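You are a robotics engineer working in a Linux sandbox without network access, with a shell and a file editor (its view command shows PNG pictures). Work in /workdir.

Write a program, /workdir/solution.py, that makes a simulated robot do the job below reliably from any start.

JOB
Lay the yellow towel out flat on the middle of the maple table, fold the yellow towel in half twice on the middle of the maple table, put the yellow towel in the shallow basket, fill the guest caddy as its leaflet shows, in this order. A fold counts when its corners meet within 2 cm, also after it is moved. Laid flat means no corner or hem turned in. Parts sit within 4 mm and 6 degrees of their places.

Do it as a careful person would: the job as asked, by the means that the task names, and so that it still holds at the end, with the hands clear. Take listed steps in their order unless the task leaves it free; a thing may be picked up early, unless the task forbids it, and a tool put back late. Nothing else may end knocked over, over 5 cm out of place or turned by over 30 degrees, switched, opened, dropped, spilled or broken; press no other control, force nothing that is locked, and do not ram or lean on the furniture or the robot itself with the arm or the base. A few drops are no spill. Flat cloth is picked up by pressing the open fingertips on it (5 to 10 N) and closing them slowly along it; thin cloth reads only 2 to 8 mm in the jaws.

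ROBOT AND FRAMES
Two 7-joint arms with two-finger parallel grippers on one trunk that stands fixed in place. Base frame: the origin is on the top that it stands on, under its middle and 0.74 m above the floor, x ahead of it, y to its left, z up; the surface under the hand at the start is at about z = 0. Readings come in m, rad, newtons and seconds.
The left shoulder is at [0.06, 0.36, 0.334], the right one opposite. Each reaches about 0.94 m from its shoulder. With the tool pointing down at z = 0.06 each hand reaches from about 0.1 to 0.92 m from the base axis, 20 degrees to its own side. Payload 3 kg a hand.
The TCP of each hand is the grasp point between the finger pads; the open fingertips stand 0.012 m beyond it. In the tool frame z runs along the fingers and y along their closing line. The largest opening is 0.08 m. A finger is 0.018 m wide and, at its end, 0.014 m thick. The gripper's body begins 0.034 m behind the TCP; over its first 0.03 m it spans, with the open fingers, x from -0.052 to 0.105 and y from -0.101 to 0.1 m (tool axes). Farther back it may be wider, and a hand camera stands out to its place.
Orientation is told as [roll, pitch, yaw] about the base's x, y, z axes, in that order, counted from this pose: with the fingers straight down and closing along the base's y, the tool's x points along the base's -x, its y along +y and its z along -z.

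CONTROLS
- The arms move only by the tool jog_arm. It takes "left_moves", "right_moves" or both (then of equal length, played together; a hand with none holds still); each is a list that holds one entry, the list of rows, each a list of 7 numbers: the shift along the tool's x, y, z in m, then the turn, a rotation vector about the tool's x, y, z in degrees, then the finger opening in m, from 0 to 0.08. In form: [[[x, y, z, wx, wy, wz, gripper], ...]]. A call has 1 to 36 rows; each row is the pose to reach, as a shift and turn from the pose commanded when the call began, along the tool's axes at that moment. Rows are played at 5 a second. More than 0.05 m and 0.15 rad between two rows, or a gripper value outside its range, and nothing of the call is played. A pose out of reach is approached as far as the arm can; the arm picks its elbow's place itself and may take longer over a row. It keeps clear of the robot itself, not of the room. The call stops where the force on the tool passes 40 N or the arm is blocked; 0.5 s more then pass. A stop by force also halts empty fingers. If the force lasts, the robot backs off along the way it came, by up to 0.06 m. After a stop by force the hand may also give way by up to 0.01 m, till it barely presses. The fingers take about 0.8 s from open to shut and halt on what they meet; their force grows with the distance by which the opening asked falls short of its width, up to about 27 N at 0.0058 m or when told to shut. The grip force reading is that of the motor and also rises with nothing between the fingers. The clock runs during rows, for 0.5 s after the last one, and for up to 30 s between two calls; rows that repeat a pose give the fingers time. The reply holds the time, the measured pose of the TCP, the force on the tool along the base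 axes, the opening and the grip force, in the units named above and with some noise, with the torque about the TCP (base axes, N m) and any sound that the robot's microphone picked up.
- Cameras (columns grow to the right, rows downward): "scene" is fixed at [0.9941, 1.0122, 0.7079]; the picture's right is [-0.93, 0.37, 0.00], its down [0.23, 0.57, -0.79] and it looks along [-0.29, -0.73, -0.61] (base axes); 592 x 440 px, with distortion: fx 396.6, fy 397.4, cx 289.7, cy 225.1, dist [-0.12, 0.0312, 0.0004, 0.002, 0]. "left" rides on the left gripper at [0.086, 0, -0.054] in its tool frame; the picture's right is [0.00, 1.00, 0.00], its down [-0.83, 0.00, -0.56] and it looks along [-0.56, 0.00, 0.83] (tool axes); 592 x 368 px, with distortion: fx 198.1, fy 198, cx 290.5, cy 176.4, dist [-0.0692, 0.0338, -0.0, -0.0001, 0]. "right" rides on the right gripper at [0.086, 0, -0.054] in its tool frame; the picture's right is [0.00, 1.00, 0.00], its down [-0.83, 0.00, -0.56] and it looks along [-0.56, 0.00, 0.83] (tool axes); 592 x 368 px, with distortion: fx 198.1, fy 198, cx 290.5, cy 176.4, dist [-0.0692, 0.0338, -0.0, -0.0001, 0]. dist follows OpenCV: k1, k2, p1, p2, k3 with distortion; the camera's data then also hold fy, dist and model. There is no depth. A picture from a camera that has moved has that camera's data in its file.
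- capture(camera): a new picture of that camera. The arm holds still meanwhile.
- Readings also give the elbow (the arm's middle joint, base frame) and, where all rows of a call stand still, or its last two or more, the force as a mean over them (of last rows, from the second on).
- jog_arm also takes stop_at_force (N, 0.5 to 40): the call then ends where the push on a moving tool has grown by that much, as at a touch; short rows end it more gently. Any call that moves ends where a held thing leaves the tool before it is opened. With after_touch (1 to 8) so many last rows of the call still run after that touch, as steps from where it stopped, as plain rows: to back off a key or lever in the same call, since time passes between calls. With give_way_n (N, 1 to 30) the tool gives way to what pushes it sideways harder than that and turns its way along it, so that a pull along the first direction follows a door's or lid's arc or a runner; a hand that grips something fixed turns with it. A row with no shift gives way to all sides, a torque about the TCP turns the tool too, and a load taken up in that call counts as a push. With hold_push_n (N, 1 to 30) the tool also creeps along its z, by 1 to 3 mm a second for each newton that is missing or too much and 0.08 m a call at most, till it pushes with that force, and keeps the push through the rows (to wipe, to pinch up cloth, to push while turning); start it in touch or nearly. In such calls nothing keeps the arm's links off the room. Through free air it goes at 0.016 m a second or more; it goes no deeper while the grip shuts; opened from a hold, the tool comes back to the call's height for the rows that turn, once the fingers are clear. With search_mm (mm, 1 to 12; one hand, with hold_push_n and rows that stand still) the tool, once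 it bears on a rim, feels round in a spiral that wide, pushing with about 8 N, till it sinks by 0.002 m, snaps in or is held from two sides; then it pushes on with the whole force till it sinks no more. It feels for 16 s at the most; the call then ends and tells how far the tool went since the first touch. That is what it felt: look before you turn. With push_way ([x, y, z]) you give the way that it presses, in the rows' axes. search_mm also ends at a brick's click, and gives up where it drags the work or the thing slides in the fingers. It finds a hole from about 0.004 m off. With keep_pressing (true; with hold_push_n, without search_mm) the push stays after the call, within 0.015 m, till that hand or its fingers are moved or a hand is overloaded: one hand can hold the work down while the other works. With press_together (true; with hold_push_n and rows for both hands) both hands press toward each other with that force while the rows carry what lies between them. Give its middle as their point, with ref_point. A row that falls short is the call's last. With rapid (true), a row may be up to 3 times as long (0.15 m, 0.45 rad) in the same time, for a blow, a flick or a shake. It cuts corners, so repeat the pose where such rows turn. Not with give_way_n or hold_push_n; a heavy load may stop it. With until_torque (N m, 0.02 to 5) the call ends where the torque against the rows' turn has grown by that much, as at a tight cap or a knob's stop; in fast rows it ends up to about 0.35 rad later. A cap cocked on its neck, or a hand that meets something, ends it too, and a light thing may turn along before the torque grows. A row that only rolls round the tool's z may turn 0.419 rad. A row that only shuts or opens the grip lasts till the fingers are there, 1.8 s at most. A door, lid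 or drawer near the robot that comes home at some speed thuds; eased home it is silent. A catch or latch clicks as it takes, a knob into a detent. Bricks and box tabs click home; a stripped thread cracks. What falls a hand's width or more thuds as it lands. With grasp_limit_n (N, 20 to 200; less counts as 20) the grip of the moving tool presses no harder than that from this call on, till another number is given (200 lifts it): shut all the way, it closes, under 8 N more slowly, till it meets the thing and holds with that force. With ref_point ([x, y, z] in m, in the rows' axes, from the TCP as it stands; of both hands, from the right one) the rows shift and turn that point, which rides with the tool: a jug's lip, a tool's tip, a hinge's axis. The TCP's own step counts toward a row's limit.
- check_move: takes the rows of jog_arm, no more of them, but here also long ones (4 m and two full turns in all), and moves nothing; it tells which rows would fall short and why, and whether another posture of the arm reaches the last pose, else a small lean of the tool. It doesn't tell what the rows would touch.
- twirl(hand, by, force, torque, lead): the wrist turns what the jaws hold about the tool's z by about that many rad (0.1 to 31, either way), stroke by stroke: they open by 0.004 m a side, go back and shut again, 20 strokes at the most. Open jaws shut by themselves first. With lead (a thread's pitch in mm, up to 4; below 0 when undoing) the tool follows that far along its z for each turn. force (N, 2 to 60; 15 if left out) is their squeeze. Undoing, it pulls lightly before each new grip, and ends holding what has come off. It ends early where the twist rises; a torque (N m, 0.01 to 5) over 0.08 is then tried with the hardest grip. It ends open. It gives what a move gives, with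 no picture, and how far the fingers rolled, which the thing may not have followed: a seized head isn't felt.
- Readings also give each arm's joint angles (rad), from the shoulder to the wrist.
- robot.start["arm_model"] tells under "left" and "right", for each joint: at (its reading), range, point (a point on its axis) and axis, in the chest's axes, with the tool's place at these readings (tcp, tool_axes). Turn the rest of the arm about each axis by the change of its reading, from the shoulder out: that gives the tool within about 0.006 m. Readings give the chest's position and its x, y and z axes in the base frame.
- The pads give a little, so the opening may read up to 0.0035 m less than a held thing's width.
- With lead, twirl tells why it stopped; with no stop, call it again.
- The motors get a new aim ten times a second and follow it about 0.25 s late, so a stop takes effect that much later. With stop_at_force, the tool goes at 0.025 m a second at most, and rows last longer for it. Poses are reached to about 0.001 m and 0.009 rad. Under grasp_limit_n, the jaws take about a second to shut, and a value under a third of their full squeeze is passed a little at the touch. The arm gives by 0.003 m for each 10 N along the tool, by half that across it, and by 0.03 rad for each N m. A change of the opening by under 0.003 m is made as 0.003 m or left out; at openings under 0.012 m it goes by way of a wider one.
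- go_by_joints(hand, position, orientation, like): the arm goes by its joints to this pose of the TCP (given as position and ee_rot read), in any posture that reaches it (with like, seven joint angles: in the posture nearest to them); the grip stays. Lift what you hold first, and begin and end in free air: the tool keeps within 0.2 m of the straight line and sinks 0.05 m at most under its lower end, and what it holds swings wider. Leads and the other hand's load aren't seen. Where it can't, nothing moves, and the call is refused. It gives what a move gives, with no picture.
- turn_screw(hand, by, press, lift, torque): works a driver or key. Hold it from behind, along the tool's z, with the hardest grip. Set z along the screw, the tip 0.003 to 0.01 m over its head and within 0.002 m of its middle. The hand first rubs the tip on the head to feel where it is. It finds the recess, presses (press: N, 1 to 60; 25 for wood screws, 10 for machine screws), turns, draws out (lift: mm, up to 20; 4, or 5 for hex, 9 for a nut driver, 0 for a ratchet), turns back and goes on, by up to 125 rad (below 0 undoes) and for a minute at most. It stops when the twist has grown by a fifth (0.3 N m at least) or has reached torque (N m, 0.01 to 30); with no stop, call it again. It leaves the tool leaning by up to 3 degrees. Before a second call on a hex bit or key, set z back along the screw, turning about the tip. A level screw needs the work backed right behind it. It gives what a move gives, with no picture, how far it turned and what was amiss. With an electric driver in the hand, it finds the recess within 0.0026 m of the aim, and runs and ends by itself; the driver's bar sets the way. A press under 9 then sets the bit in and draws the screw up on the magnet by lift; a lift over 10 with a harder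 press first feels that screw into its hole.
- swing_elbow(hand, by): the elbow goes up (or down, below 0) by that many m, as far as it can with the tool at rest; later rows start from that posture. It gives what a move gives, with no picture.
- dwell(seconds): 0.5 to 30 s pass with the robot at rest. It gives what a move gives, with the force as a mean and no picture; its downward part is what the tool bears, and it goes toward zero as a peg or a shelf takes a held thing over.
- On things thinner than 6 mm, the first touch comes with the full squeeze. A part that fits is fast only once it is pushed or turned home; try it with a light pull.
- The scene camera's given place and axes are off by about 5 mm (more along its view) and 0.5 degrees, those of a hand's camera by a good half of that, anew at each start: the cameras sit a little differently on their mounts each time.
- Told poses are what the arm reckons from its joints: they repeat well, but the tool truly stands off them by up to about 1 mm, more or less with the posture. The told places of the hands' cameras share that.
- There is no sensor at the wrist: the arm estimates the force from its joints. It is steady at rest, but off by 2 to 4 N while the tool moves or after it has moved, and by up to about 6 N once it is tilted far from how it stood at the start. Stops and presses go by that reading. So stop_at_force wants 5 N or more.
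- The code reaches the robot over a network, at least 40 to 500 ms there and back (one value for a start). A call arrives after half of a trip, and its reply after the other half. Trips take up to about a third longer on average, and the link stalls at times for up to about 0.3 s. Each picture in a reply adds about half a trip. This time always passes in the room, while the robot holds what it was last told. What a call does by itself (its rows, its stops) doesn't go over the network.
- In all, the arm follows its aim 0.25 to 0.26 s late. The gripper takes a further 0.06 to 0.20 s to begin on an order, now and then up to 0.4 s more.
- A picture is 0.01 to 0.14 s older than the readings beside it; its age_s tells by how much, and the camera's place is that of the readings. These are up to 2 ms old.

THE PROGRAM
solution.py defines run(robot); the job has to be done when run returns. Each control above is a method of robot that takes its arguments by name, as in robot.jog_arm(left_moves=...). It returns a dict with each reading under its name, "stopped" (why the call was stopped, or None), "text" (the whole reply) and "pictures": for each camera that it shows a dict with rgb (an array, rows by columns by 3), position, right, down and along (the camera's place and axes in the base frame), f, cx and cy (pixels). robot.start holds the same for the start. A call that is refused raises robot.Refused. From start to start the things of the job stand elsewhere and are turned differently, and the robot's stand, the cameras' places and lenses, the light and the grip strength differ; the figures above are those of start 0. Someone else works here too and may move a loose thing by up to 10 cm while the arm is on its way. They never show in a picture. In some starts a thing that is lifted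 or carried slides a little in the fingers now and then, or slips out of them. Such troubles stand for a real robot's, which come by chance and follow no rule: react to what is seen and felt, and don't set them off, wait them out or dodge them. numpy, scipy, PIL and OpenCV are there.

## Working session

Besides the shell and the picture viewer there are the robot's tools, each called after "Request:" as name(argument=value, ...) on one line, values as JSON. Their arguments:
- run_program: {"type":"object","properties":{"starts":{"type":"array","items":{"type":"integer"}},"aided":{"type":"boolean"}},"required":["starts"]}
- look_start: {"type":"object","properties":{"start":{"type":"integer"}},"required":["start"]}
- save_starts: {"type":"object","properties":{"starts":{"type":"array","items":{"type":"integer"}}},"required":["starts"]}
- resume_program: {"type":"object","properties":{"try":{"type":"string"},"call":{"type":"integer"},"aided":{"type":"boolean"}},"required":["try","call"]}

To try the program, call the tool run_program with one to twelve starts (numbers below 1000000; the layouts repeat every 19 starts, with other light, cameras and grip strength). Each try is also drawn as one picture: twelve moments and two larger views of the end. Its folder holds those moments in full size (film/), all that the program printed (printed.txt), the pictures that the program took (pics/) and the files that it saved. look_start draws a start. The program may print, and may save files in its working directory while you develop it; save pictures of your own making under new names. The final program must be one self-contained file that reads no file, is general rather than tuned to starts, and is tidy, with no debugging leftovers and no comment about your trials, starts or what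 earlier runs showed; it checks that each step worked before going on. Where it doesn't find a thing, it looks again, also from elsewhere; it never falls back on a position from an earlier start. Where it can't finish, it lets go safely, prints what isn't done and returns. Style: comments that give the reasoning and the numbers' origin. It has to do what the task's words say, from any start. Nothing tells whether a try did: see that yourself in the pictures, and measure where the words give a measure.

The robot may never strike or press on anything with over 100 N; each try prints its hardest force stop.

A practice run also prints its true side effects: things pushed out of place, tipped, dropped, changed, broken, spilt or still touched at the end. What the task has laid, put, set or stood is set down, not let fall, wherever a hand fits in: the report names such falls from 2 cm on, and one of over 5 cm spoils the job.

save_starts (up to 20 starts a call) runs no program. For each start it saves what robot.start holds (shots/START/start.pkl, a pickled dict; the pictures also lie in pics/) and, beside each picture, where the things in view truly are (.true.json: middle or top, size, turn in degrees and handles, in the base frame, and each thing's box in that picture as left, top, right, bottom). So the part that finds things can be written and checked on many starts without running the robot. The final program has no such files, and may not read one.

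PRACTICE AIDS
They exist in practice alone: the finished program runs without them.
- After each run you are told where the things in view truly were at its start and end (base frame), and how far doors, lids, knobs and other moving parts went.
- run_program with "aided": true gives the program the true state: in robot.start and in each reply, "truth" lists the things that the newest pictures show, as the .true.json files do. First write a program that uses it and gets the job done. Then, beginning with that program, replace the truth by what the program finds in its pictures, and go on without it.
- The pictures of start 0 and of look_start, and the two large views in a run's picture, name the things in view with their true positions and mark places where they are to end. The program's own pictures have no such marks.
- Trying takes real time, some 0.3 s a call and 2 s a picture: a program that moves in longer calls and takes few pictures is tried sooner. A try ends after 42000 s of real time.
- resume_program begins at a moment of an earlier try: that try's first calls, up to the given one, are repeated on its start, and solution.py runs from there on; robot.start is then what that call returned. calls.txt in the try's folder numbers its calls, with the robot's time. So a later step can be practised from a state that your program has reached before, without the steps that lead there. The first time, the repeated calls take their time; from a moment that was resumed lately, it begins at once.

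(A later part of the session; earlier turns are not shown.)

```bash
cd /workdir; cat src/5_towel.py
```

```text
# ------------------------------------------------------------------------------ the towel

# A pinch: the jaws' opening, the TCP's height with the fingertips on the cloth, the push.
Pinch = namedtuple("Pinch", "opening z push")
CORNER = Pinch(0.046, 0.018, 8)
# By layers: the thicker the stack, the more has to be gathered to lift its lowest layer.
STACK = {1: Pinch(0.05, 0.018, 8), 2: Pinch(0.068, 0.023, 9), 4: Pinch(WIDE, 0.032, 10)}
# Each quarter turn that a stack is bent moves a layer by 1 cm along the next (pi/2 times
# their distance), and friction keeps much of that.  The creases make up for it: each is set
# off the middle line towards the half that ends on top, and turned by a small angle.
CREASE = {1: (0.009, -0.55), 2: (0.004, 1.25)}
PULL = {LEFT: -90, RIGHT: 90}  # the bearing of the cloth from each hand when both hold it


def pinch_spot(outline, tip, closing, deeper):
    """The place nearest to a tip at which both fingertips stand wholly on the cloth, or
    evenly astride it where it is too narrow for that."""
    spots = Sheet(tip, (0.07, 0.07), 0.003).xy.reshape(-1, 2)
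    spots = spots[np.linalg.norm(spots - tip, axis=1) < 0.048 + 1.4 * deeper]
    pad = way(closing) * (CORNER.opening / 2 + 0.007)
    lack = sum(np.maximum(need + deeper - depth_in(outline, spots + shift), 0) ** 2
               for shift, need in ((-pad, 0.01), (0, 0.016), (pad, 0.01)))
    return spots[np.argmin(np.linalg.norm(spots - tip, axis=1) + lack / 0.002)]


def back_to_back(middle, z, span, angle=90, lean=10, roll=0):
    """Poses of both hands, the left at this bearing from the right.  They lean apart so that
    their bodies have room; roll swings the fingers towards the table's front edge."""
    half = way(angle) * span / 2
    return {LEFT: Pose(at(middle + half, z), pointing(angle - 180, -lean, roll)),
            RIGHT: Pose(at(middle - half, z), pointing(angle, -lean, -roll))}


class Towel:
    """Spreads, folds and stows the towel."""

    def __init__(self, robot, room):
        self.robot, self.room = robot, room
        self.misses = 0  # pinches in a row that lifted nothing; each changes the next a little
        self.done = 0  # how many of its steps are done
        self.box = None  # the rectangle that the towel should fill now
        self.ends = None  # the bearing of its loose corners from its middle, once folded twice
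        tray, caddy = (box.corners()[:, 1].max() for box in (room.tray, room.caddy))
        # Lying flat it keeps 2 cm from the front edge, and as far from tray and caddy as the
        # right arm's reach to its middle allows.
        self.middle = np.array([room.edge - 0.157, min(max(tray + 0.26, caddy + 0.245), 0.32)])
        self.y_wide = max(self.middle[1], caddy + 0.265)  # for its diagonal
        # The right hand's y in the folds; the basket's own place stays free.
        basket = room.homes.get("basket", room.basket).corners()[:, 1].min()
        self.y_fold = max(min(max(tray + 0.12, caddy + 0.06), 0.155, basket - 0.22), caddy + 0.04)
        note('towel plan', self.middle, self.y_wide, self.y_fold)  #DBG

    # ---- hands

    def together(self, steps, **options):
        return self.robot.move({hand: [step[hand] for step in steps] for hand in steps[0]}, **options)

    def holds(self, hand):
        return self.robot.grip[hand] == 0 and self.robot.width(hand) > 0.002

    def aside(self):
        """The right hand's place while the left one works."""
        return Pose(np.array([0.52, self.middle[1] - 0.45, 0.3]), pointing(30), CORNER.opening)

    def pinch(self, poses, kind):
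        """Presses the open fingertips on the cloth and closes them along it."""
        robot = self.robot
        for hand, pose in poses.items():
            robot.travel({hand: Pose(pose.point + UP * 0.1, pose.axes, kind.opening)})
        self.together([{hand: Pose(pose.point + UP * 0.02) for hand, pose in poses.items()}], step=0.03)
        self.together([poses], step=0.005, stop_at_force=12)
        opening, wait = kind.opening, 4
        for _ in range(4):  # cloth that slips under the fingers stops the call; they close on
            grips = [opening] * wait + list(np.linspace(opening, 0, 2 + int(opening / 0.007))[1:])
            if not robot.play({h: [Pose(robot.point(h), robot.axes(h), grip) for grip in grips] for h in poses},
                              hold_push_n=kind.push):
                break
            opening, wait = max(map(robot.width, poses)), 0
        note(' pinched', 'm%d' % self.misses, *[np.r_[robot.point(h) * 1000, robot.width(h) * 1000, robot.yaw(h)] for h in poses])  #DBG
        if not all(map(self.holds, poses)):
            self.let_go(poses)
            raise Trouble("a pinch came up empty")

    def pick_up(self, poses, by):
        self.misses += 1
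        self.pinch(poses, CORNER)
        self.lift(poses, by)
        self.misses = 0

    def lift(self, hands, by):
        self.together([{hand: Pose(self.robot.point(hand) + UP * by) for hand in hands}], step=0.03)

    def let_go(self, hands):
        self.together([{hand: Pose(None, None, CORNER.opening) for hand in hands}], rest=1)
        self.lift(hands, 0.09)

    def set_down(self):
        """After a mishap: what the hands still hold is brought down over the free space."""
        robot = self.robot
        for hand in HANDS:
            if robot.point(hand)[2] < 0.05 or robot.grip[hand] == 0 and not self.holds(hand):
                self.let_go([hand])
        full = [hand for hand in HANDS if self.holds(hand)]
        if len(full) == 1:
            idle = other(full[0])
            robot.go(idle, Pose(at(robot.point(idle), max(robot.point(idle)[2], 0.2))))
            robot.travel({idle: parked(idle)})
        if full:
            free = self.middle if len(full) == 2 else [self.middle[0], self.y_fold + 0.09]
            shift = free - np.mean([robot.point(hand)[:2] for hand in full], axis=0)
            self.together([{h: robot.reach(h, at(robot.point(h)[:2] + shift + [x, 0], z), robot.yaw(h)) for h in full}
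                           for x, z in ((0.05, 0.3), (-0.03, 0.06))], step=0.03)
            self.let_go(full)

    def look(self, xy=None, z=0.005, yaw=0):
        """A picture of the work space, or of a place, and the towel's outline in it."""
        def finder(picture):
            outline = find_outline(picture, z)
            return None if outline is None else (picture, outline)
        robot, xy = self.robot, self.middle if xy is None else xy
        eye = np.array([xy[0], max(xy[1], -0.02)]) - 0.03 * way(yaw)  # the left arm's reach
        robot.travel({RIGHT: self.aside(), LEFT: overhead(eye, 0.38, yaw, 15, None)})
        seen = finder(robot.look(LEFT)) or search(robot, LEFT, finder, "towel", xy - [0.1, 0], 0.5)
        report(robot, 'look', seen[1])  #DBG
        return seen

    def measure(self, xy, z, yaw=0):
        """The towel's rectangle and its flaw.  In views from opposite sides the errors of
        the camera's mounting and of the assumed height cancel."""
        boxes, flaws = zip(*(fit_cloth(self.look(xy, z, yaw - turn)[1]) for turn in (0, 180)))
        return Box(*(np.mean(values, axis=0) for values in zip(*boxes))), np.mean(flaws)

    # ---- spreading

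    def corner_grip(self, hand, outline, tip, inward, skew, both):
        """A pose for pinching a tip, with the closing line about skew off the inward way,
        and the hand's yaw once it pulls against the other.  The fingers may lean about their
        closing line only, or one of them would miss the cloth."""
        robot, options = self.robot, []
        for closing in bearing(inward) + skew + np.array([0, 30, -30, 60, -60, 90]):
            xy = pinch_spot(outline, tip, closing, 0.004 * (self.misses % 4))
            centre, later = robot.mid_yaw(hand, xy), robot.mid_yaw(hand, self.middle - 0.18 * way(PULL[hand]))
            for side, tilt in product((-90, 90), (0, -10, 10, -20, 20)):
                yaw = nearest(closing + side, centre)
                held = nearest(yaw + PULL[hand] - bearing(inward), later)
                pose = Pose(at(xy, CORNER.z), pointing(yaw, tilt))
                body = pose.point + hand_underside(CORNER.opening) @ pose.axes.T
                if (max(abs(yaw - centre), abs(held - later)) < 148 and (abs(held - yaw) < 150 or not both)
                        and robot.arm[hand].stretch(*pose[:2]) < 0.695 and self.room.clearance(body) > 0.004):
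                    options.append((abs(tilt) + 0.08 * abs(held + 0.1 * PULL[hand]), pose, held))
            if options:
                return min(options, key=lambda option: option[0])[1:]
        return None

    def pinch_tip(self, hand, outline, tips):
        """Takes the first of these tips that it can and returns the hand's yaw for pulling.
        Closing across the tip, both fingers meet cloth of the same thickness; a corner that
        lies quite flat may only give in to the next try, along a hem."""
        grips = (self.corner_grip(hand, outline, tip.xy, sum(tip.sides), 90 + 45 * self.misses, hand == RIGHT)
                 for tip in tips)
        pose, yaw = next(filter(None, grips), (None, None))
        if pose is None:
            raise Trouble("no tip of the towel is within reach")
        self.pick_up({hand: pose}, 0.13)
        return yaw

    def dangle(self, point, yaw):
        """The left hand's pose with the towel hanging from it, as near this yaw as it can."""
        centre = self.robot.mid_yaw(LEFT, np.array(point))
        return self.robot.reach(LEFT, point, np.clip(yaw, centre - 145, centre + 145))

    def hang(self, yaw):
        """Lets the towel hang from the left hand and returns how long it hangs, seen from
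        the side by the right hand."""
        robot, top = self.robot, at(self.middle - [0.03, 0.2], 0.57)
        robot.travel({LEFT: self.dangle(top, yaw), RIGHT: overhead(top[:2] - [0, 0.33], 0.3, 90, -35, None)})
        robot.call("dwell", seconds=0.5)
        picture = robot.look(RIGHT)
        mask = towel_mask(picture)
        if mask is None or not self.holds(LEFT):
            raise Trouble("the towel does not hang from the hand")
        rays = picture.rays(np.argwhere(mask)[:, ::-1])
        heights = picture.eye[2] + rays[:, 2] * (top[1] - picture.eye[1]) / np.maximum(rays[:, 1], 0.1)
        return float(np.clip(top[2] - np.percentile(heights, 0.1), 0.28, 0.52))

    def trail(self, length, yaw):
        """Draws the hanging towel to the left, so that its lowest tip trails on the table."""
        robot, (x, y) = self.robot, self.middle
        path = (x - 0.03, y - 0.2, length + 0.035), (x - 0.02, y + 0.08, length - 0.1), (x - 0.02, y + 0.2, max(length - 0.22, 0.08))
        robot.move({LEFT: [self.dangle(point, yaw) for point in path], RIGHT: [Pose(None), self.aside(), Pose(None)]},
                   step=0.04)

    def trailing_tips(self, outline):
        end = outline[np.argmin(outline[:, 1])]
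        tips = sorted(find_tips(outline), key=lambda tip: tip.xy[1] + 0.006 * tip.flaw)
        return [tip for tip in tips if tip.xy[1] < end[1] + 0.03] + [Tip(end, [way(45), way(135)], 9)]

    def catch_trailing_tip(self):
        robot = self.robot
        robot.travel({RIGHT: robot.reach(RIGHT, at(self.middle - [0.01, 0.13], 0.23), 30)})
        outline = find_outline(robot.look(RIGHT))
        if outline is None:
            raise Trouble("the trailing towel is not to be seen")
        report(robot, 'trailed', outline)  #DBG
        return self.pinch_tip(RIGHT, outline, self.trailing_tips(outline)[:1])

    def abreast(self, yaws, y, span, path):
        """Poses of two hands that hold the towel by an edge along y, for each (x, z)."""
        return [{hand: self.robot.reach(hand, (x, y - way(PULL[hand])[1] * span / 2, z), yaws[hand])
                 for hand in HANDS} for x, z in path]

    def stretch(self, yaws, y, slack, most):
        """Holds the towel up and draws the hands apart until it is taut; returns the span."""
        self.together(self.abreast(yaws, y, slack, [(0.5, 0.32)]))
        self.together(self.abreast(yaws, y, most, [(0.5, 0.32)]), step=0.01, stop_at_force=5)
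        span = np.linalg.norm(self.robot.point(LEFT) - self.robot.point(RIGHT))
        note(' taut', slack, span, most, *map(self.robot.width, HANDS))  #DBG
        if not all(map(self.holds, HANDS)):
            raise Trouble("the towel slid out of the fingers")
        return span

    def lay_diagonal(self, outline):
        """Whatever point the towel hangs by, a corner is lowest; hanging by a corner, the
        opposite one is.  Stretched between these two and laid down, it shows the other two
        corners as two flaps."""
        robot, x = self.robot, self.room.edge
        tips = sorted(find_tips(outline), key=lambda tip: tip.flaw)
        tips = tips[self.misses // 3:] + tips + self.trailing_tips(outline)
        for _ in range(5):
            yaw = self.pinch_tip(LEFT, outline, tips)
            length = self.hang(yaw)
            note(' hangs', length)  #DBG
            self.trail(length, yaw)
            if length > 0.425:  # the diagonal is 0.497, less what the pinch takes
                break
            robot.go(LEFT, robot.reach(LEFT, at(self.middle + [-0.02, 0.18], 0.07), yaw))
            self.let_go([LEFT])
            _, outline = self.look()
            tips = self.trailing_tips(outline)
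        else:
            raise Trouble("no corner of the towel was caught")
        yaws = {LEFT: yaw, RIGHT: persist(self.catch_trailing_tip, lambda: None, 4)}
        span = self.stretch(yaws, self.y_wide, length - 0.11, length) - 0.025
        self.together(self.abreast(yaws, self.y_wide, span, [(x - 0.3, 0.26), (x - 0.2, 0.18), (x - 0.09, 0.08), (x - 0.05, 0.03)]),
                      step=0.035)
        self.let_go(HANDS)

    def long_hem(self, picture, outline):
        """Grips for the two ends of a long hem that nothing lies on, or None.  The fingers
        close along the hem, for a pleat across the pull holds best."""
        hems = []
        for tip, side in product(find_tips(outline), (0, 1)):
            if tip.flaw < 1.3:
                points, clear = trace_hem(picture, tip, side)
                length = np.linalg.norm(points[-1] - points[0])
                if length > 0.3 and clear > 0.85:
                    ends = min(t.flaw + 40 * np.linalg.norm(t.xy - points[-1]) for t in find_tips(outline))
                    hems.append((tip.flaw + min(ends, 3) + 20 * abs(length - 0.405) - 10 * clear + 2 * points[:, 0].mean(), points))
        for cost, points in sorted(hems, key=lambda hem: hem[0]):
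            right, left = points[[0, -1]] if points[0, 1] < points[-1, 1] else points[[-1, 0]]
            grips = {LEFT: self.corner_grip(LEFT, outline, left, right - left, 0, True),
                     RIGHT: self.corner_grip(RIGHT, outline, right, left - right, 0, True)}
            note(' hem', cost, right, left, bool(grips[LEFT]), bool(grips[RIGHT]))  #DBG
            if all(grips.values()):
                return grips
        return None

    def lay_by_hem(self, grips, nearly_flat):
        """Lifts the towel by a long hem, so that it falls open, and lays it down.  The hem
        that was not held comes out straight, so a first lay leaves that one on the near side
        for the last lay, which draws the towel in over the table's edge."""
        x, y = self.room.edge, self.middle[1]
        self.pick_up({hand: grip[0] for hand, grip in grips.items()}, 0.1)
        span = np.linalg.norm(self.robot.point(LEFT) - self.robot.point(RIGHT))
        yaws = {hand: grip[1] for hand, grip in grips.items()}
        span = self.stretch(yaws, y, min(span - 0.04, 0.3), 0.39) - 0.012
        if nearly_flat:
            self.together(self.abreast(yaws, y, span, [(x + 0.015, 0.31)]), rest=2)
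            near = self.middle[0] - TOWEL_HALF[1] + 0.015
            path = [(x + 0.005, 0.22), (near + 0.04, 0.045), (near, 0.022)]
        else:
            path = [(x - 0.32, 0.3), (x - 0.29, 0.26), (x - 0.06, 0.04), (x - 0.03, 0.025)]
        self.together(self.abreast(yaws, y, span, path), step=0.03)
        self.let_go(HANDS)

    def lies_flat(self, outline):
        box, flaw = fit_cloth(outline)
        return (share_open(outline) > 0.93 and flaw < 0.018 and (box.half > TOWEL_HALF - [0.011, 0.006]).all()
                and abs(box.angle - 90) < 10 and np.linalg.norm(box.middle - self.middle) < 0.035)

    def spread(self):
        """Looks and acts until the towel lies flat in its place."""
        before = 0.0  # how open it lay before the last lay by a hem
        for _ in range(24):
            try:
                picture, outline = self.look()
                if self.lies_flat(outline):
                    return
                share = share_open(outline)
                grips = self.misses < 4 and (share > 0.8 or share > before + 0.08) and self.long_hem(picture, outline)
                if grips:
                    self.lay_by_hem(grips, share > 0.72)
                else:
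                    self.lay_diagonal(outline)
                before = share if grips else 0.0
            except MISHAPS as trouble:
                tell(trouble)
                self.set_down()
        raise Trouble("the towel would not lie flat")

    # ---- folding

    def inspect(self, layers, floor=0.0, yaw=0):
        """Measures the towel and checks it against the rectangle that it should fill.  Halves
        that miss each other by 2 cm make that 1 cm too wide or crooked."""
        box, flaw = self.measure(self.box.middle, floor + layers * LAYER - 0.003, yaw)
        note('check', layers, (box.half - self.box.half) * 2000, flaw * 1000, box.middle, box.angle)  #DBG
        if flaw > 0.016 or not (np.abs(box.half - self.box.half) < 0.007).all():
            raise Trouble("the towel's corners do not meet" if layers > 1 else "the towel is not flat")
        return box

    def fold(self, layers):
        """Lifts the towel by its middle line, so that the halves hang evenly side by side.
        Turned, and drawn in over the table's edge, they stay straight and together; the new
        crease ends as the near side."""
        robot, edge, kind = self.robot, self.room.edge + 0.008, STACK[layers]
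        box = self.inspect(layers)
        length, span = box.half[0], 2 * box.half[1] - 0.03 - 0.01 * layers
        lean = 10 if layers == 1 else 21  # one behind the other, the wrists need 0.3 between them
        side = 1 if self.middle[1] > 0 else -1  # the nearer arm takes the far end of the line
        bias, twist = CREASE[layers]
        angle = nearest(box.angle + 90, 90 - 90 * side, 180) + twist * side
        line = box.middle + bias * way(angle - 90)
        self.pinch(back_to_back(line, kind.z, span, angle, lean), kind)
        high, y, near = length + 0.028, self.y_fold + span / 2, edge - 0.218
        self.together([back_to_back(line, high, span, angle, lean)], step=0.03)
        note('  lifted', *map(robot.width, HANDS))  #DBG
        self.together([back_to_back(line + t * ([0.6, y] - line), high, span, angle + t * (90 - angle), lean)
                       for t in np.arange(1, 7) / 6] + [back_to_back([edge, y], high, span, roll=25)], rest=3)
        self.together([back_to_back([x, y], z, span, roll=roll) for x, z, roll in (
            (edge, high - 0.09, 25), (edge - 0.045, 0.04, 20), (edge - 0.1, 0.032, 15), (near, 0.024 + 0.004 * layers, 10))],
            step=0.025)
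        note('  laid', *map(robot.width, HANDS))  #DBG
        self.let_go(HANDS)
        half = np.array([box.half[1], (length + bias / 2) / 2])
        self.box, self.ends = Box(np.array([near - 0.02 + half[1], y]), 90, half), 90 - angle

    # ---- stowing

    def stow(self):
        """The left hand pinches all four layers next to their corners, so that these cannot
        part, and draws the towel lengthwise into the basket, towards the robot."""
        robot, kind = self.robot, STACK[4]
        box, basket = self.inspect(4), self.room.find_basket_again()
        box = box._replace(angle=nearest(box.angle, self.ends, 180))
        goal = box._replace(middle=basket.middle, angle=nearest(basket.angle, 180, 180))
        loose = -np.sign(way(box.angle)[1])  # the side of the loose edges in the towel's frame
        spot = box.place((box.half[0] - kind.opening / 2 - 0.016, 0.028 * loose))
        # Pulled off its middle line, the towel swings by 8 degrees; the hand allows for that.
        turn = nearest(goal.angle - box.angle, 0) + 8 * loose
        centre = (robot.mid_yaw(LEFT, spot) + robot.mid_yaw(LEFT, goal.middle) - turn) / 2
        yaw = nearest(box.angle + 90, centre, 180)
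        robot.by_joints(LEFT, Pose(at(spot, 0.15), pointing(yaw)))
        self.pinch({LEFT: Pose(at(spot, kind.z), pointing(yaw))}, kind)
        report(robot, 'pinch')  #DBG
        low, thickness = robot.point(LEFT)[2] + BASKET_FLOOR, robot.width(LEFT)

        def over(u, z, swing=0):
            """A pose u along the basket, the fingers swung ahead by swing."""
            ahead = np.sign(way(yaw + turn + 90) @ way(goal.angle))
            return robot.reach(LEFT, at(goal.place((u, loose * (0.026 + 0.2 * np.clip(u - 0.03, -0.2, 0)))), z),
                               yaw + turn, roll=swing * ahead)
        robot.go(LEFT, Pose(at(spot, 0.06)), Pose(at(spot - 0.05 * way(box.angle), 0.18)), step=0.025)
        # The closed end brushes over the rim, so it trails when it reaches the floor.
        robot.go(LEFT, over(-0.21, 0.18), over(-0.12, 0.165), step=0.035)
        robot.go(LEFT, over(-0.07, 0.135), over(-0.02, 0.1), over(0.046, 0.075, 25), step=0.018)
        # The corners hang down ahead of the fingers; a small step back brushes them outwards.
        robot.go(LEFT, over(0.041, 0.058, 25), over(0.021, low + 0.004, 10), over(0.03, low + 0.002), step=0.008)
        report(robot, 'down')  #DBG
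        if not self.holds(LEFT):
            raise Trouble("the towel slid out of the fingers")
        # Opening under pressure, the rear finger staying where it is, undoes the pinch.
        point, axes, ahead = robot.point(LEFT), robot.axes(LEFT), at(way(goal.angle + 8 * loose), 0)
        robot.play({LEFT: [Pose(point, axes, 0.0)] * 4 + [Pose(point + ahead * (grip - thickness) / 2, axes, grip)
                                                       for grip in np.r_[np.linspace(thickness + 0.003, WIDE, 9), WIDE]]},
                   hold_push_n=kind.push)
        self.lift([LEFT], 0.08)
        self.box = goal

    def check_stowed(self):
        stowed = self.inspect(4, BASKET_FLOOR, 25)
        if self.room.find_basket_again().gap(stowed.corners()).max() > -0.008:
            raise Trouble("the towel does not lie within the basket")

    def take_out(self):
        """Brings the towel back to the table if any of it lies in the basket."""
        basket = self.room.find_basket_again()
        _, outline = self.look(basket.middle, 0.02)
        spots = basket.place(Sheet(np.zeros(2), (0.08, 0.07), 0.01).xy.reshape(-1, 2))
        depths = depth_in(outline, spots)
        if depths.max() > -0.01:
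            spot = spots[depths.argmax()]
            yaw = nearest(basket.angle + 90, self.robot.mid_yaw(LEFT, spot), 180)
            self.pinch({LEFT: Pose(at(spot, 0.04), pointing(yaw))}, STACK[4])
            self.lift([LEFT], 0.25)
            self.set_down()

    def run(self):
        """One go at the towel's three steps.  After a mishap that leaves the towel as it was,
        only that step is repeated."""
        if self.done >= 2:
            self.take_out()
            self.room.clear()
        self.done = 0
        self.spread()
        self.box, self.done = Box(self.middle, 90, TOWEL_HALF - [0.004, 0]), 1
        for layers in (1, 2):
            persist(lambda layers=layers: self.fold(layers), self.set_down)
        self.box, self.done = persist(lambda: self.inspect(4), self.set_down, 2), 2
        self.room.return_basket(self.box.outline())
        persist(self.stow, self.set_down)
        persist(self.check_stowed, self.set_down, 2)
        self.done = 3
```

```bash
cd /workdir; cat src/3_common.py src/4_room.py src/7_job.py; cat dev/x.sh; cat dev/m_f2_head.txt; cat dev/dbg.py
```

```text
# ------------------------------------------------------------------------------ looking round

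def other(hand):
    return LEFT if hand == RIGHT else RIGHT


def parked(hand):
    """A pose on the hand's own side, above everything and out of the other's way."""
    return Pose(np.array([0.42, 0.52 if hand == LEFT else -0.52, 0.33]), pointing(0))


def hand_underside(opening):
    """Points of the faces of the hand that come down on things, in the tool frame."""
    jaw = opening / 2
    faces = [(-0.02, 0.02, 0, 0.102, 0.034), (-0.03, 0.03, 0, 0.102, 0.08),  # body
             (-0.053, -0.03, 0, 0.018, 0.043), (0.075, 0.11, 0, 0.02, 0.048),  # plug, camera
             (0.03, 0.075, 0, 0.02, 0.062),  # the camera's stalk
             (-0.01, 0.01, jaw, jaw + 0.014, -0.012), (-0.01, 0.01, jaw, jaw + 0.026, 0.012)]
    half = np.array([(x, y, -height) for x0, x1, y0, y1, height in faces
                     for x in np.linspace(x0, x1, 4) for y in np.linspace(y0, y1, 2 + int((y1 - y0) / 0.01))])
    return np.vstack([half, half * [1, -1, 1]])


def search(robot, hand, finder, name, xy, height, tilt=15):
    """Looks for a thing from above a place, and then from places round it."""
    for shift, yaw in ((0, 0), 0), ((0.05, -0.13), 20), ((0.05, 0.13), -20), ((-0.08, 0), 0):
        robot.travel({hand: overhead(np.add(xy, shift), height, yaw, tilt, None)})
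        found = finder(robot.look(hand))
        if found is not None:
            return found
    raise Trouble(f"the {name} is not to be seen")


def retreat(robot):
    """Takes both hands straight up and then to their own sides."""
    for hand in HANDS:
        robot.go(hand, Pose(at(robot.point(hand), max(robot.point(hand)[2], 0.22))))
    for hand in sorted(HANDS, key=lambda h: np.linalg.norm(robot.point(h) - parked(h).point)):
        robot.travel({hand: parked(hand)})


def tell(trouble):
    print(f"Trouble: {trouble}.")
    note(f"Trouble: {trouble}.", '' if isinstance(trouble, Trouble) else __import__('traceback').format_exc())  #DBG


def persist(step, recover, tries=3):
    """Runs a step until it works, making the robot safe after each failure."""
    for left in reversed(range(tries)):
        try:
            return step()
        except MISHAPS as trouble:
            tell(trouble)
            recover()
            if not left:
                raise

# ------------------------------------------------------------------------------ making room

# A wall that the fingers straddle to slide a thing: its middle and the hand's yaw in the
# thing's frame, the TCP's height and the wall's thickness.
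Handle = namedtuple("Handle", "xy yaw z thickness")
BASKET_HANDLES = [Handle(np.array([x, y]), 0, 0.038, 0.013)
                  for x in (0, -0.05, 0.05) for y in (-0.1115, 0.1115)]
CADDY_HANDLE = Handle(np.array([-0.0045, -0.027]), 90, 0.02, 0.029)  # between dish and cup
STRADDLE = 0.046


def between(start, goal, bulge=(0, 0, 0)):
    """A smooth way from one pose of a thing to another; halfway it is off by bulge."""
    t = np.linspace(0, 1, 17)[:, None]
    ends = [np.r_[box.middle, box.angle] for box in (start, goal)]
    states = ends[0] + t * (ends[1] - ends[0]) + 4 * t * (1 - t) * np.array(bulge)
    return [Box(state[:2], state[2], start.half) for state in states]


def stands_at(box, goal):
    return np.linalg.norm(box.middle - goal.middle) < 0.02 and abs(nearest(box.angle - goal.angle, 0)) < 7


class Room:
    """Where things stand.  The gap between basket and caddy is narrower than the towel is
    long, so the basket is slid back for a while, and the caddy aside if need be."""

    def __init__(self, robot):
        self.robot = robot
        self.homes = {}  # where things stood before the robot first moved them
        robot.travel({RIGHT: parked(RIGHT)})
        heap = search(robot, LEFT, find_outline, "towel", (0.48, 0.2), 0.45)
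        self.y_mid = (heap[:, 1].min() + heap[:, 1].max()) / 2 - 0.01  # it was dropped in the middle
        self.basket = self.see_basket((0.51, self.y_mid + 0.26))
        self.edge = find_front_edge(robot.look(LEFT)) + 0.004  # the bevel makes it read short
        robot.travel({LEFT: overhead((0.43, self.y_mid + 0.42), 0.42, 0, 24)})
        base = robot.arm[LEFT].shoulder[:2] + 0.09 * circle(24)
        self.fixed = np.vstack([find_tub(robot.look(LEFT)), base])
        self.tray = search(robot, RIGHT, find_tray, "tray", (0.48, self.y_mid - 0.32), 0.42)
        self.caddy = self.see_caddy()
        note('room', self.y_mid, self.edge, self.basket[:2], self.tray[:2], self.caddy[:2], self.fixed[:-24].min(0), self.fixed[:-24].max(0))  #DBG

    def see_basket(self, xy):
        return search(self.robot, LEFT, find_basket, "basket", (max(xy[0] - 0.03, 0.36), xy[1]), 0.45, 22 if xy[0] < 0.4 else 15)

    def see_caddy(self):
        return search(self.robot, RIGHT, lambda picture: find_caddy(picture, RECESSED), "caddy",
                      (0.5, self.y_mid - 0.32), 0.42)

    def parking_places(self):
        """The basket's poses across the table, turned either way, as far back as there is room."""
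        boxes = [Box(np.array([x, self.y_mid + dy]), 90.0, self.basket.half)
                 for x in np.arange(0.221, 0.4, 0.005) for dy in np.arange(0.34, 0.19, -0.02)]
        box = next((box for box in boxes if box.gap(self.fixed).min() > 0.012), None)
        if box is None:
            raise Trouble("there is no place for the basket to wait")
        return [box._replace(angle=nearest(90, self.basket.angle + turn, 180)) for turn in (-45, 45)]

    def plan(self, goals, cloth):
        """The way and the handle that keep basket and fingers clearest of fixed things and,
        counting less, of the cloth.  Close to its base the arm would fold up."""
        shoulder, options = self.robot.arm[LEFT].shoulder[:2], []
        bulges = product(np.arange(-0.09, 0.1, 0.03), np.arange(-0.06, 0.07, 0.03), range(-40, 41, 20))
        for goal, bulge in product(goals, bulges):
            path = between(self.basket, goal, bulge)
            hard, soft = (np.minimum([box.gap(points).min() for box in path], 0.015) for points in (self.fixed, cloth))
            merit = 3 * hard.min() + hard.mean() + soft.mean() - np.abs(bulge) @ [0.01, 0.01, 2e-5]
            options.append((merit, path))
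        choices = []
        for (merit, path), handle in product(sorted(options, key=lambda o: -o[0])[:120], BASKET_HANDLES):
            spots = np.array([box.place(handle.xy) for box in path])
            outer = [box.place(handle.xy * [1, 1.25]) for box in (path[0], path[-1])]
            finger = min(np.linalg.norm(np.vstack([self.fixed, cloth]) - spot, axis=1).min() for spot in outer)
            folded = max(0.34 - np.linalg.norm(spots - shoulder, axis=1).min(), 0)
            choices.append((merit + min(finger, 0.03) - folded - 0.05 * abs(handle.xy[0]), path, handle))
        return max(choices, key=lambda c: c[0])[1:]

    def slide(self, name, path, handle):
        """The left hand slides a thing along the table, so that it cannot fall.  Returns the
        pose of the path to which it got."""
        robot, half = self.robot, path[len(path) // 2]
        yaw = nearest(half.angle + handle.yaw, robot.mid_yaw(LEFT, half.place(handle.xy)), 180) - half.angle
        poses = [Pose(at(box.place(handle.xy), handle.z), pointing(box.angle + yaw)) for box in path]
        robot.travel({RIGHT: parked(RIGHT)})
        robot.travel({LEFT: Pose(at(poses[0].point, 0.16), poses[0].axes, STRADDLE)})
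        try:
            robot.go(LEFT, Pose(poses[0].point + UP * 0.03), step=0.03)
            if robot.go(LEFT, poses[0], step=0.005, stop_at_force=10):
                raise Trouble(f"a finger landed on the {name}")
            robot.go(LEFT, Pose(None, None, 0.0), rest=3)
            note('slide grip', robot.width(LEFT), robot.force(LEFT))  #DBG
            if abs(robot.width(LEFT) - handle.thickness) > 0.007:
                raise Trouble(f"the fingers missed the wall of the {name}")
            self.homes.setdefault(name, path[0])
            robot.go(LEFT, *poses[1:], step=0.025)
        except Trouble as trouble:
            tell(trouble)
        robot.go(LEFT, Pose(None, None, STRADDLE), rest=2)
        robot.go(LEFT, Pose(at(robot.point(LEFT), 0.16)))
        return min(path, key=lambda box: np.linalg.norm(box.place(handle.xy) - robot.point(LEFT)[:2]))

    def find_basket_again(self):
        """Both ends of the basket look alike, so its angle is carried on from look to look."""
        seen = self.see_basket(self.basket.middle)
        self.basket = seen._replace(angle=nearest(seen.angle, self.basket.angle, 180))
        return self.basket

    def shift_basket(self, goals, cloth):
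        """Looks and slides until the basket stands at one of these poses."""
        for _ in range(5):
            self.find_basket_again()
            note('basket now', self.basket[:2], goals[0][:2], self.robot.now['time'])  #DBG
            if any(stands_at(self.basket, goal) for goal in goals):
                return
            self.basket = self.slide("basket", *self.plan(goals, cloth))
        raise Trouble("the basket cannot be slid to its place")

    def shift_caddy(self, choose_goal):
        """Likewise for the caddy, whose goal may depend on where it is found."""
        for _ in range(5):
            self.robot.travel({LEFT: parked(LEFT)})
            self.caddy = self.see_caddy()
            goal = choose_goal(self.caddy)
            note('caddy now', self.caddy[:2], goal[:2])  #DBG
            if stands_at(self.caddy, goal):
                return
            goal = goal._replace(angle=nearest(goal.angle, self.caddy.angle))
            self.slide("caddy", between(self.caddy, goal)[::4], CADDY_HANDLE)
        raise Trouble("the caddy cannot be slid to its place")

    def clear(self):
        """Makes room for the towel.  The right hand works no farther left than y = 0.16,
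        so the caddy has to end well short of that."""
        def out_of_the_way(caddy):
            reach = caddy.corners()[:, 1].max()
            return caddy._replace(middle=caddy.middle - [0, reach - 0.05]) if reach > 0.085 else caddy
        heap = search(self.robot, LEFT, find_outline, "towel", (0.52, self.y_mid), 0.4)
        self.shift_basket(self.parking_places(), heap[::5])
        if not stands_at(self.caddy, out_of_the_way(self.caddy)):
            self.shift_caddy(out_of_the_way)

    def return_basket(self, cloth):
        if "basket" in self.homes:
            self.shift_basket([self.homes["basket"]], cloth)

    def return_caddy(self):
        if "caddy" in self.homes:
            self.shift_caddy(lambda _: self.homes["caddy"])

    def clearance(self, points):
        """How far these points stay from the table, the basket, the caddy, the tray and the
        bottles in its back row."""
        back = self.tray.middle - 0.039 * way(nearest(self.tray.angle + 90, 0, 180))
        things = ((self.basket, BASKET_RIM), (self.caddy, CADDY_TOP), (self.tray, 0.026),
                  (Box(back, self.tray.angle, np.array([0.095, 0.017])), 0.084))
        return min(np.maximum(box.gap(points[:, :2]), points[:, 2] - top).min() for box, top in things)

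# ------------------------------------------------------------------------------ the job

STEPS = "lay the towel out flat", "fold it twice", "put it in the basket", "fill the guest caddy"


def give_up(robot, room, towel):
    """Leaves the room as tidy as it can; one part that fails does not hold up the next."""
    steps = [towel.set_down] if towel and towel.done < 3 else []
    if room:
        steps += [lambda: retreat(robot), room.return_caddy, lambda: room.return_basket(room.fixed)]
    for step in steps:
        try:
            step()
        except MISHAPS as trouble:
            tell(trouble)


def run(link):
    robot = Robot(link)
    room = towel = None
    try:
        room = persist(lambda: Room(robot), lambda: retreat(robot))
        persist(room.clear, lambda: retreat(robot))
        towel = Towel(robot, room)
        persist(towel.run, towel.set_down, 4)
        persist(room.return_caddy, lambda: retreat(robot))
        Filling(robot, room.y_mid).run()
        print("Done: the towel lies folded in the basket and the caddy is filled.")
    except MISHAPS as trouble:
        print(f"Giving up, as {trouble}.  Not done: {'; '.join(STEPS[towel.done if towel else 0:])}.")
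        give_up(robot, room, towel)
    report(robot, 'END')  #DBG
    try:
        retreat(robot)
    except Trouble as trouble:
        tell(trouble)
#!/bin/bash
# dev/x.sh 'body of run' : builds a fold experiment
cd /workdir; { cat dev/m_f2_head.txt; echo "def run(link):"; echo "    robot,room,towel,box=start(link)"; echo "$1" | sed 's/^/    /'; } > dev/m_x.py; python3 build.py dev/m_x.py
def load_room(robot):
    r=Room.__new__(Room); r.robot=robot; B=lambda m,a,h:Box(np.array(m),a,np.array(h))
    r.y_mid,r.edge=.272,.738; r.basket=B([.24,.613],90.,BASKET_HALF); r.homes={'basket':B([.52,.552],-25.,BASKET_HALF)}
    r.tray=B([.447,-.073],89.,[.11,.075]); r.caddy=B([.636,-.126],-179.,CADDY_HALF)
    r.fixed=np.vstack([B([.41,.92],20,[.125,.085]).outline(),robot.arm[LEFT].shoulder[:2]+.09*circle(24)])
    return r
def corners(robot,tag):
    t=things(robot,'scene').get('yellow towel'); C=np.array(t['own_corners'])*1000
    global _ORD
    if tag=='start':
        lo,hi=[sorted([i for i in range(4) if (C[i,1]>C[:,1].mean())==s],key=lambda i:C[i,2]) for s in(False,True)]
        _ORD=[hi[1],hi[0],lo[0],lo[1]]
    C=C[_ORD]; d=np.linalg.norm(C[:,None,:2]-C[:,:2],axis=-1).max(); I=lambda a:' '.join('%d'%round(x) for x in a)
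    D=C-C[1:3].mean(0) if d<90 else C
    say('%s x %s | y %s | z %s | gap %.0f w %.1f %.1f'%(tag,I(D[:,0]),I(D[:,1]),I(C[:,2]),d,robot.width(LEFT)*1e3,robot.width(RIGHT)*1e3))
def side_view(towel):
    robot=towel.robot; x,y=towel.box.middle
    p=overhead([x,y+.215],.06,-90,-35)
    robot.travel({RIGHT:towel.aside(),LEFT:Pose(p.point+UP*.08,p.axes,WIDE)}); robot.go(LEFT,p); robot.link.capture(camera='left')
    robot.go(LEFT,Pose(p.point+UP*.1))
def start(link):
    robot=Robot(link); room=load_room(robot); towel=Towel(robot,room); corners(robot,'start')
    return robot,room,towel,Box(np.array([.617,.278]),89.6,np.array([.136,.104]))
def fold2(self,box,kind,inset=(.02,.02),bias=0.,lean=21,path=None,release=None,pinch=None):
    robot,edge=self.robot,self.room.edge+.008
    length,span=box.half[0],2*box.half[1]-sum(inset); angle=box.angle-90
    line=box.middle+bias*way(angle-90)+way(angle)*(inset[1]-inset[0])/2
    (pinch or self.pinch)(back_to_back(line,kind.z,span,angle,lean),kind); corners(robot,'pinch')
    high,y,near=length+.028,self.y_fold+span/2,edge-.218
    self.together([back_to_back(line,high,span,angle,lean)],step=.03)
    self.together([back_to_back(line+t*([.6,y]-line),high,span,angle+t*(90-angle),lean) for t in np.arange(1,7)/6]+[back_to_back([edge,y],high,span,roll=25)],rest=3)
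    corners(robot,'hang')
    path=path or ((0,high-.09,25),(-.045,.04,20),(-.1,.032,15),(-.218,.032,10))
    self.together([back_to_back([edge+x,y],z,span,roll=roll) for x,z,roll in path],step=.025)
    corners(robot,'laid')
    if release: release(self)
    self.let_go(HANDS); corners(robot,'free')
    half=np.array([box.half[1],length/2]); self.box,self.ends=Box(np.array([near-.02+half[1],y]),90,half),90-angle
    side_view(self)


# ---- debugging helpers (development builds only)
import time as _time
_T0=_time.time()
np.set_printoptions(precision=3, suppress=True, linewidth=200)
def _f(a):
    if isinstance(a,float): return '%.4g'%a
    if isinstance(a,np.ndarray): return str(a.round(1 if np.abs(a).max()>2 else 3).tolist()).replace(' ','')
    return str(a)
_LOG=[]
def note(*a):
    with open('log.txt','a') as f: f.write(' '.join(map(_f,a))+'\n')
def say(*a):
    note(*a); print(*map(_f,a),flush=True)
_N={'shampoo':'mini shampoo','body wash':'mini body wash','lotion':'mini lotion','candle':'votive candle','dish':'round guest dish','soap':'round guest soap','cup':'guest cup'}
def things(robot,cam='scene'):
    if 'truth' not in robot.link.start: return {}
    t=robot.link.capture(camera=cam)['truth']; t=t['things'] if isinstance(t,dict) else t
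    return {x['name']:x for x in t}
def truth(robot,part,tag):
    for h in HANDS:
        if robot.point(h)[2]<0.2:
            t=things(robot,h).get(_N[part.name])
            if t: note('  T',tag,'t=%.0f'%robot.now['time'],(np.array(t['centre'])-robot.point(h))*1000,t['centre'],t['foot_top_z'],t['tilt'])
def true_y(link):
    t=link.start['truth']; t=t['things'] if isinstance(t,dict) else t
    return [x for x in t if x['name']=='middle of the maple table'][0]['top'][1]
def report(robot,tag,outline=None):
    t=None
    if 'truth' in robot.link.start: t=things(robot,'scene').get('yellow towel') or things(robot,LEFT).get('yellow towel')
    extra=''
    if outline is not None:
        b,fl=fit_cloth(outline); extra='a%.2f %.0fx%.0f@%.0f,%.0f,%.0f f%.0f'%(share_open(outline),*(b.half*2000),*(b.middle*1000),b.angle,fl*1000)
    note(tag,'t=%.0f/%.0f'%(robot.now['time'],_time.time()-_T0),extra,*( [str((np.array(t['own_corners'])*1000).round().astype(int).tolist()).replace(' ',''),t['lies_open'],_gap(t)] if t else []))
def _gap(t):
    C=np.array(t['own_corners'])*1000; c=C[:,:2]; d=np.linalg.norm(c[:,None]-c,axis=-1)
    if d.max()<90:
        return 'GAP4 %.0f'%d.max()
    pairs=min(((0,1),(2,3)),((0,3),(1,2)),key=lambda p:max(d[p[0]],d[p[1]]))
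    if max(d[p] for p in pairs)<70:
        return 'GAP2 '+' '.join(str((C[max(p,key=lambda i:C[i,2])]-C[min(p,key=lambda i:C[i,2])])[:2].round().astype(int).tolist()).replace(' ','') for p in pairs)
    return ''
Robot.force=lambda self,hand: np.array(self.now[hand+"_contact_force"])
class _TimeUp(Exception): pass
_call=Robot.call
def _capped(self,control,**k):
    if self.now['time']>_CAP: raise _TimeUp
    return _call(self,control,**k)
Robot.call=_capped; _CAP=1000; _run=run
def run(link):
    try: _run(link)
    except _TimeUp: say('TIME UP')
```

```bash
cd /workdir; ls runs | tail -5; ls runs/060*/pics | tail; cat runs/060*/printed.txt | tail -30; cat dev/t24.py
```

```text
059_start508
059_start509
059_start510
059_start511
060_start415
149_scene.json
149_scene.png
152_scene.json
152_scene.png
154_scene.json
154_scene.png
157_scene.json
157_scene.png
160_left.json
160_left.png
start x 721 720 716 719 | y 415 414 138 140 | z 12 6 3 9 | gap 277 w 45.7 46.3
pinch x 726 724 719 722 | y 395 395 159 161 | z 11 5 3 8 | gap 236 w 8.6 8.9
hang x -17 -7 7 10 | y 2 0 0 4 | z 31 23 26 40 | gap 27 w 7.7 7.4
laid x 544 655 655 648 | y 344 338 342 347 | z 2 3 8 14 | gap 111 w 7.8 7.4
free x 545 656 656 649 | y 342 340 344 349 | z 3 3 8 13 | gap 111 w 45.6 46.4
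import glob,re,sys,numpy as np
from scipy import optimize
np.set_printoptions(linewidth=200,suppress=True)
# corners from bottom to top, relative to the mean of the inner two: (out from crease 2, along out from crease 1)
T,B=[],[]; quiet=len(sys.argv)>2
I=lambda a:' '.join('%3d'%round(x) for x in a)
for f in sorted(glob.glob('/workdir/runs/%s_*/log.txt'%sys.argv[1])):
    L=[l for l in open(f) if 'merit' not in l]; name=f.split('/')[3][9:]; last=None
    for i,l in enumerate(L):
        if l.startswith('check') and '[[' in L[i-1]:
            C=np.array(eval(re.search(r'\[\[.*\]\]',L[i-1]).group()),float); w=l.split(); lay=int(w[1]); mid=np.array(eval(w[4]))*1000; ang=float(w[5])
            if last is not None and lay==last[0] and np.abs(C-last[1]).max()<3: continue
            last=lay,C; chk='%s f%.0f'%(np.round(eval(w[2])).astype(int),float(w[3]))
            u=np.array([np.cos(np.radians(ang)),np.sin(np.radians(ang))]); v=np.array([-u[1],u[0]])
            if lay==4:
                o=np.argsort(C[:,2]); t,h=o[3],o[2]
                if (t-h)%2==0: h=o[1]
                C=C[[(h+2)%4,(t+2)%4,h,t]]; m=C[:,:2].mean(0)-mid; u*=np.sign(m@u); v*=np.sign(m@v); D=C[:,:2]-C[1:3,:2].mean(0)
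                d=np.linalg.norm(C[:,None,:2]-C[:,:2],axis=-1); b=C[:,2].min()>8
                if d.max()<35: (B if b else T).append(np.c_[D@v,D@u])
                if not quiet: print(name,'    B' if b else '  4  ','out',I(D@v),' along',I(D@u),' gap %.0f'%d.max(),chk)
            elif lay==2 and not quiet: print(name,'2',L[i-1].split('GAP2')[-1].strip()[:30],chk)
T,B=np.array(T),np.array(B)
for n,X in(('table',T),('basket',B)): print(n,len(X),'mean out',I(X.mean(0)[:,0]),'along',I(X.mean(0)[:,1]),'sd out',I(X.std(0)[:,0]),'along',I(X.std(0)[:,1]))
def gaps(X,p):
    a,s,b,d=p; k=136/208
    Y=X+np.array([[s,-a-k*s],[0,0],[0,0],[-s,-a+k*s]])+np.array([[b,d],[b,d],[0,0],[0,0]])
    return np.linalg.norm(Y[:,:,None]-Y[:,None],axis=-1).max(axis=(1,2))
for mask in([1,0,0,0],[1,1,0,0],[1,0,1,0],[1,1,1,1]):
    r=optimize.minimize(lambda p:np.mean(gaps(B,p*mask)**4)+np.mean(gaps(T,p*mask)**4),np.ones(4)*3,method='Powell').x*mask
    print('a,s,b,d',I(r),'T',I(gaps(T,r)),'B',I(gaps(B,r)))
for r in([6,5,2,4],[6,5,4,6],[7,4,4,6],[8,4,4,6],[7,4,4,4]): print(r,'T',I(gaps(T,r)),'B',I(gaps(B,r)))
```

View /workdir/runs/060_start415/pics/160_left.png

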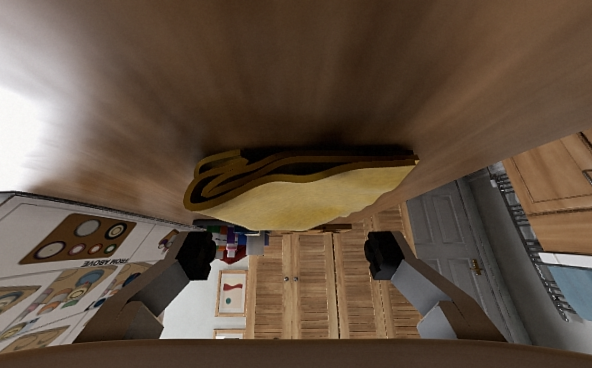

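```bash
cd /workdir; ls runs/060_start415 runs/060_start415/film; tail -50 runs/060_start415/calls.txt | cut -c1-160; nproc
```

```text
runs/060_start415:
calls.txt
film
film.png
log.txt
pics
printed.txt
solution.py

runs/060_start415/film:
00_0s.png
01_19s.png
02_38s.png
03_62s.png
04_78s.png
05_101s.png
06_124s.png
07_157s.png
08_189s.png
09_221s.png
10_240s.png
11_254s.png
83 169.8 s jog_arm
84 170.9 s jog_arm
85 173.2 s jog_arm
86 173.3 s capture
87 173.4 s capture
88 175.0 s jog_arm
89 175.0 s capture
90 175.1 s capture
91 177.7 s jog_arm
92 179.6 s jog_arm
93 179.7 s capture
94 179.8 s capture
95 182.4 s jog_arm
96 185.1 s jog_arm
97 187.0 s jog_arm
98 189.3 s jog_arm
99 198.1 s jog_arm
100 200.6 s jog_arm
101 205.7 s jog_arm
102 209.8 s jog_arm
103 211.2 s jog_arm
104 212.5 s jog_arm
105 214.3 s jog_arm
106 216.4 s jog_arm
107 216.5 s capture
108 216.6 s capture
109 218.4 s jog_arm
110 220.4 s jog_arm
111 220.5 s capture
112 220.6 s capture
113 220.7 s capture
114 223.0 s jog_arm
115 224.4 s jog_arm
116 227.4 s jog_arm
117 228.6 s jog_arm
118 230.1 s jog_arm
119 233.9 s jog_arm
120 233.9 s capture
121 235.5 s jog_arm
122 239.9 s jog_arm
123 239.9 s capture
124 243.6 s jog_arm
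125 243.7 s capture
126 246.7 s jog_arm
127 248.6 s jog_arm
128 248.7 s capture
129 251.8 s jog_arm
130 252.8 s jog_arm
131 252.8 s capture
132 254.2 s jog_arm
2
```

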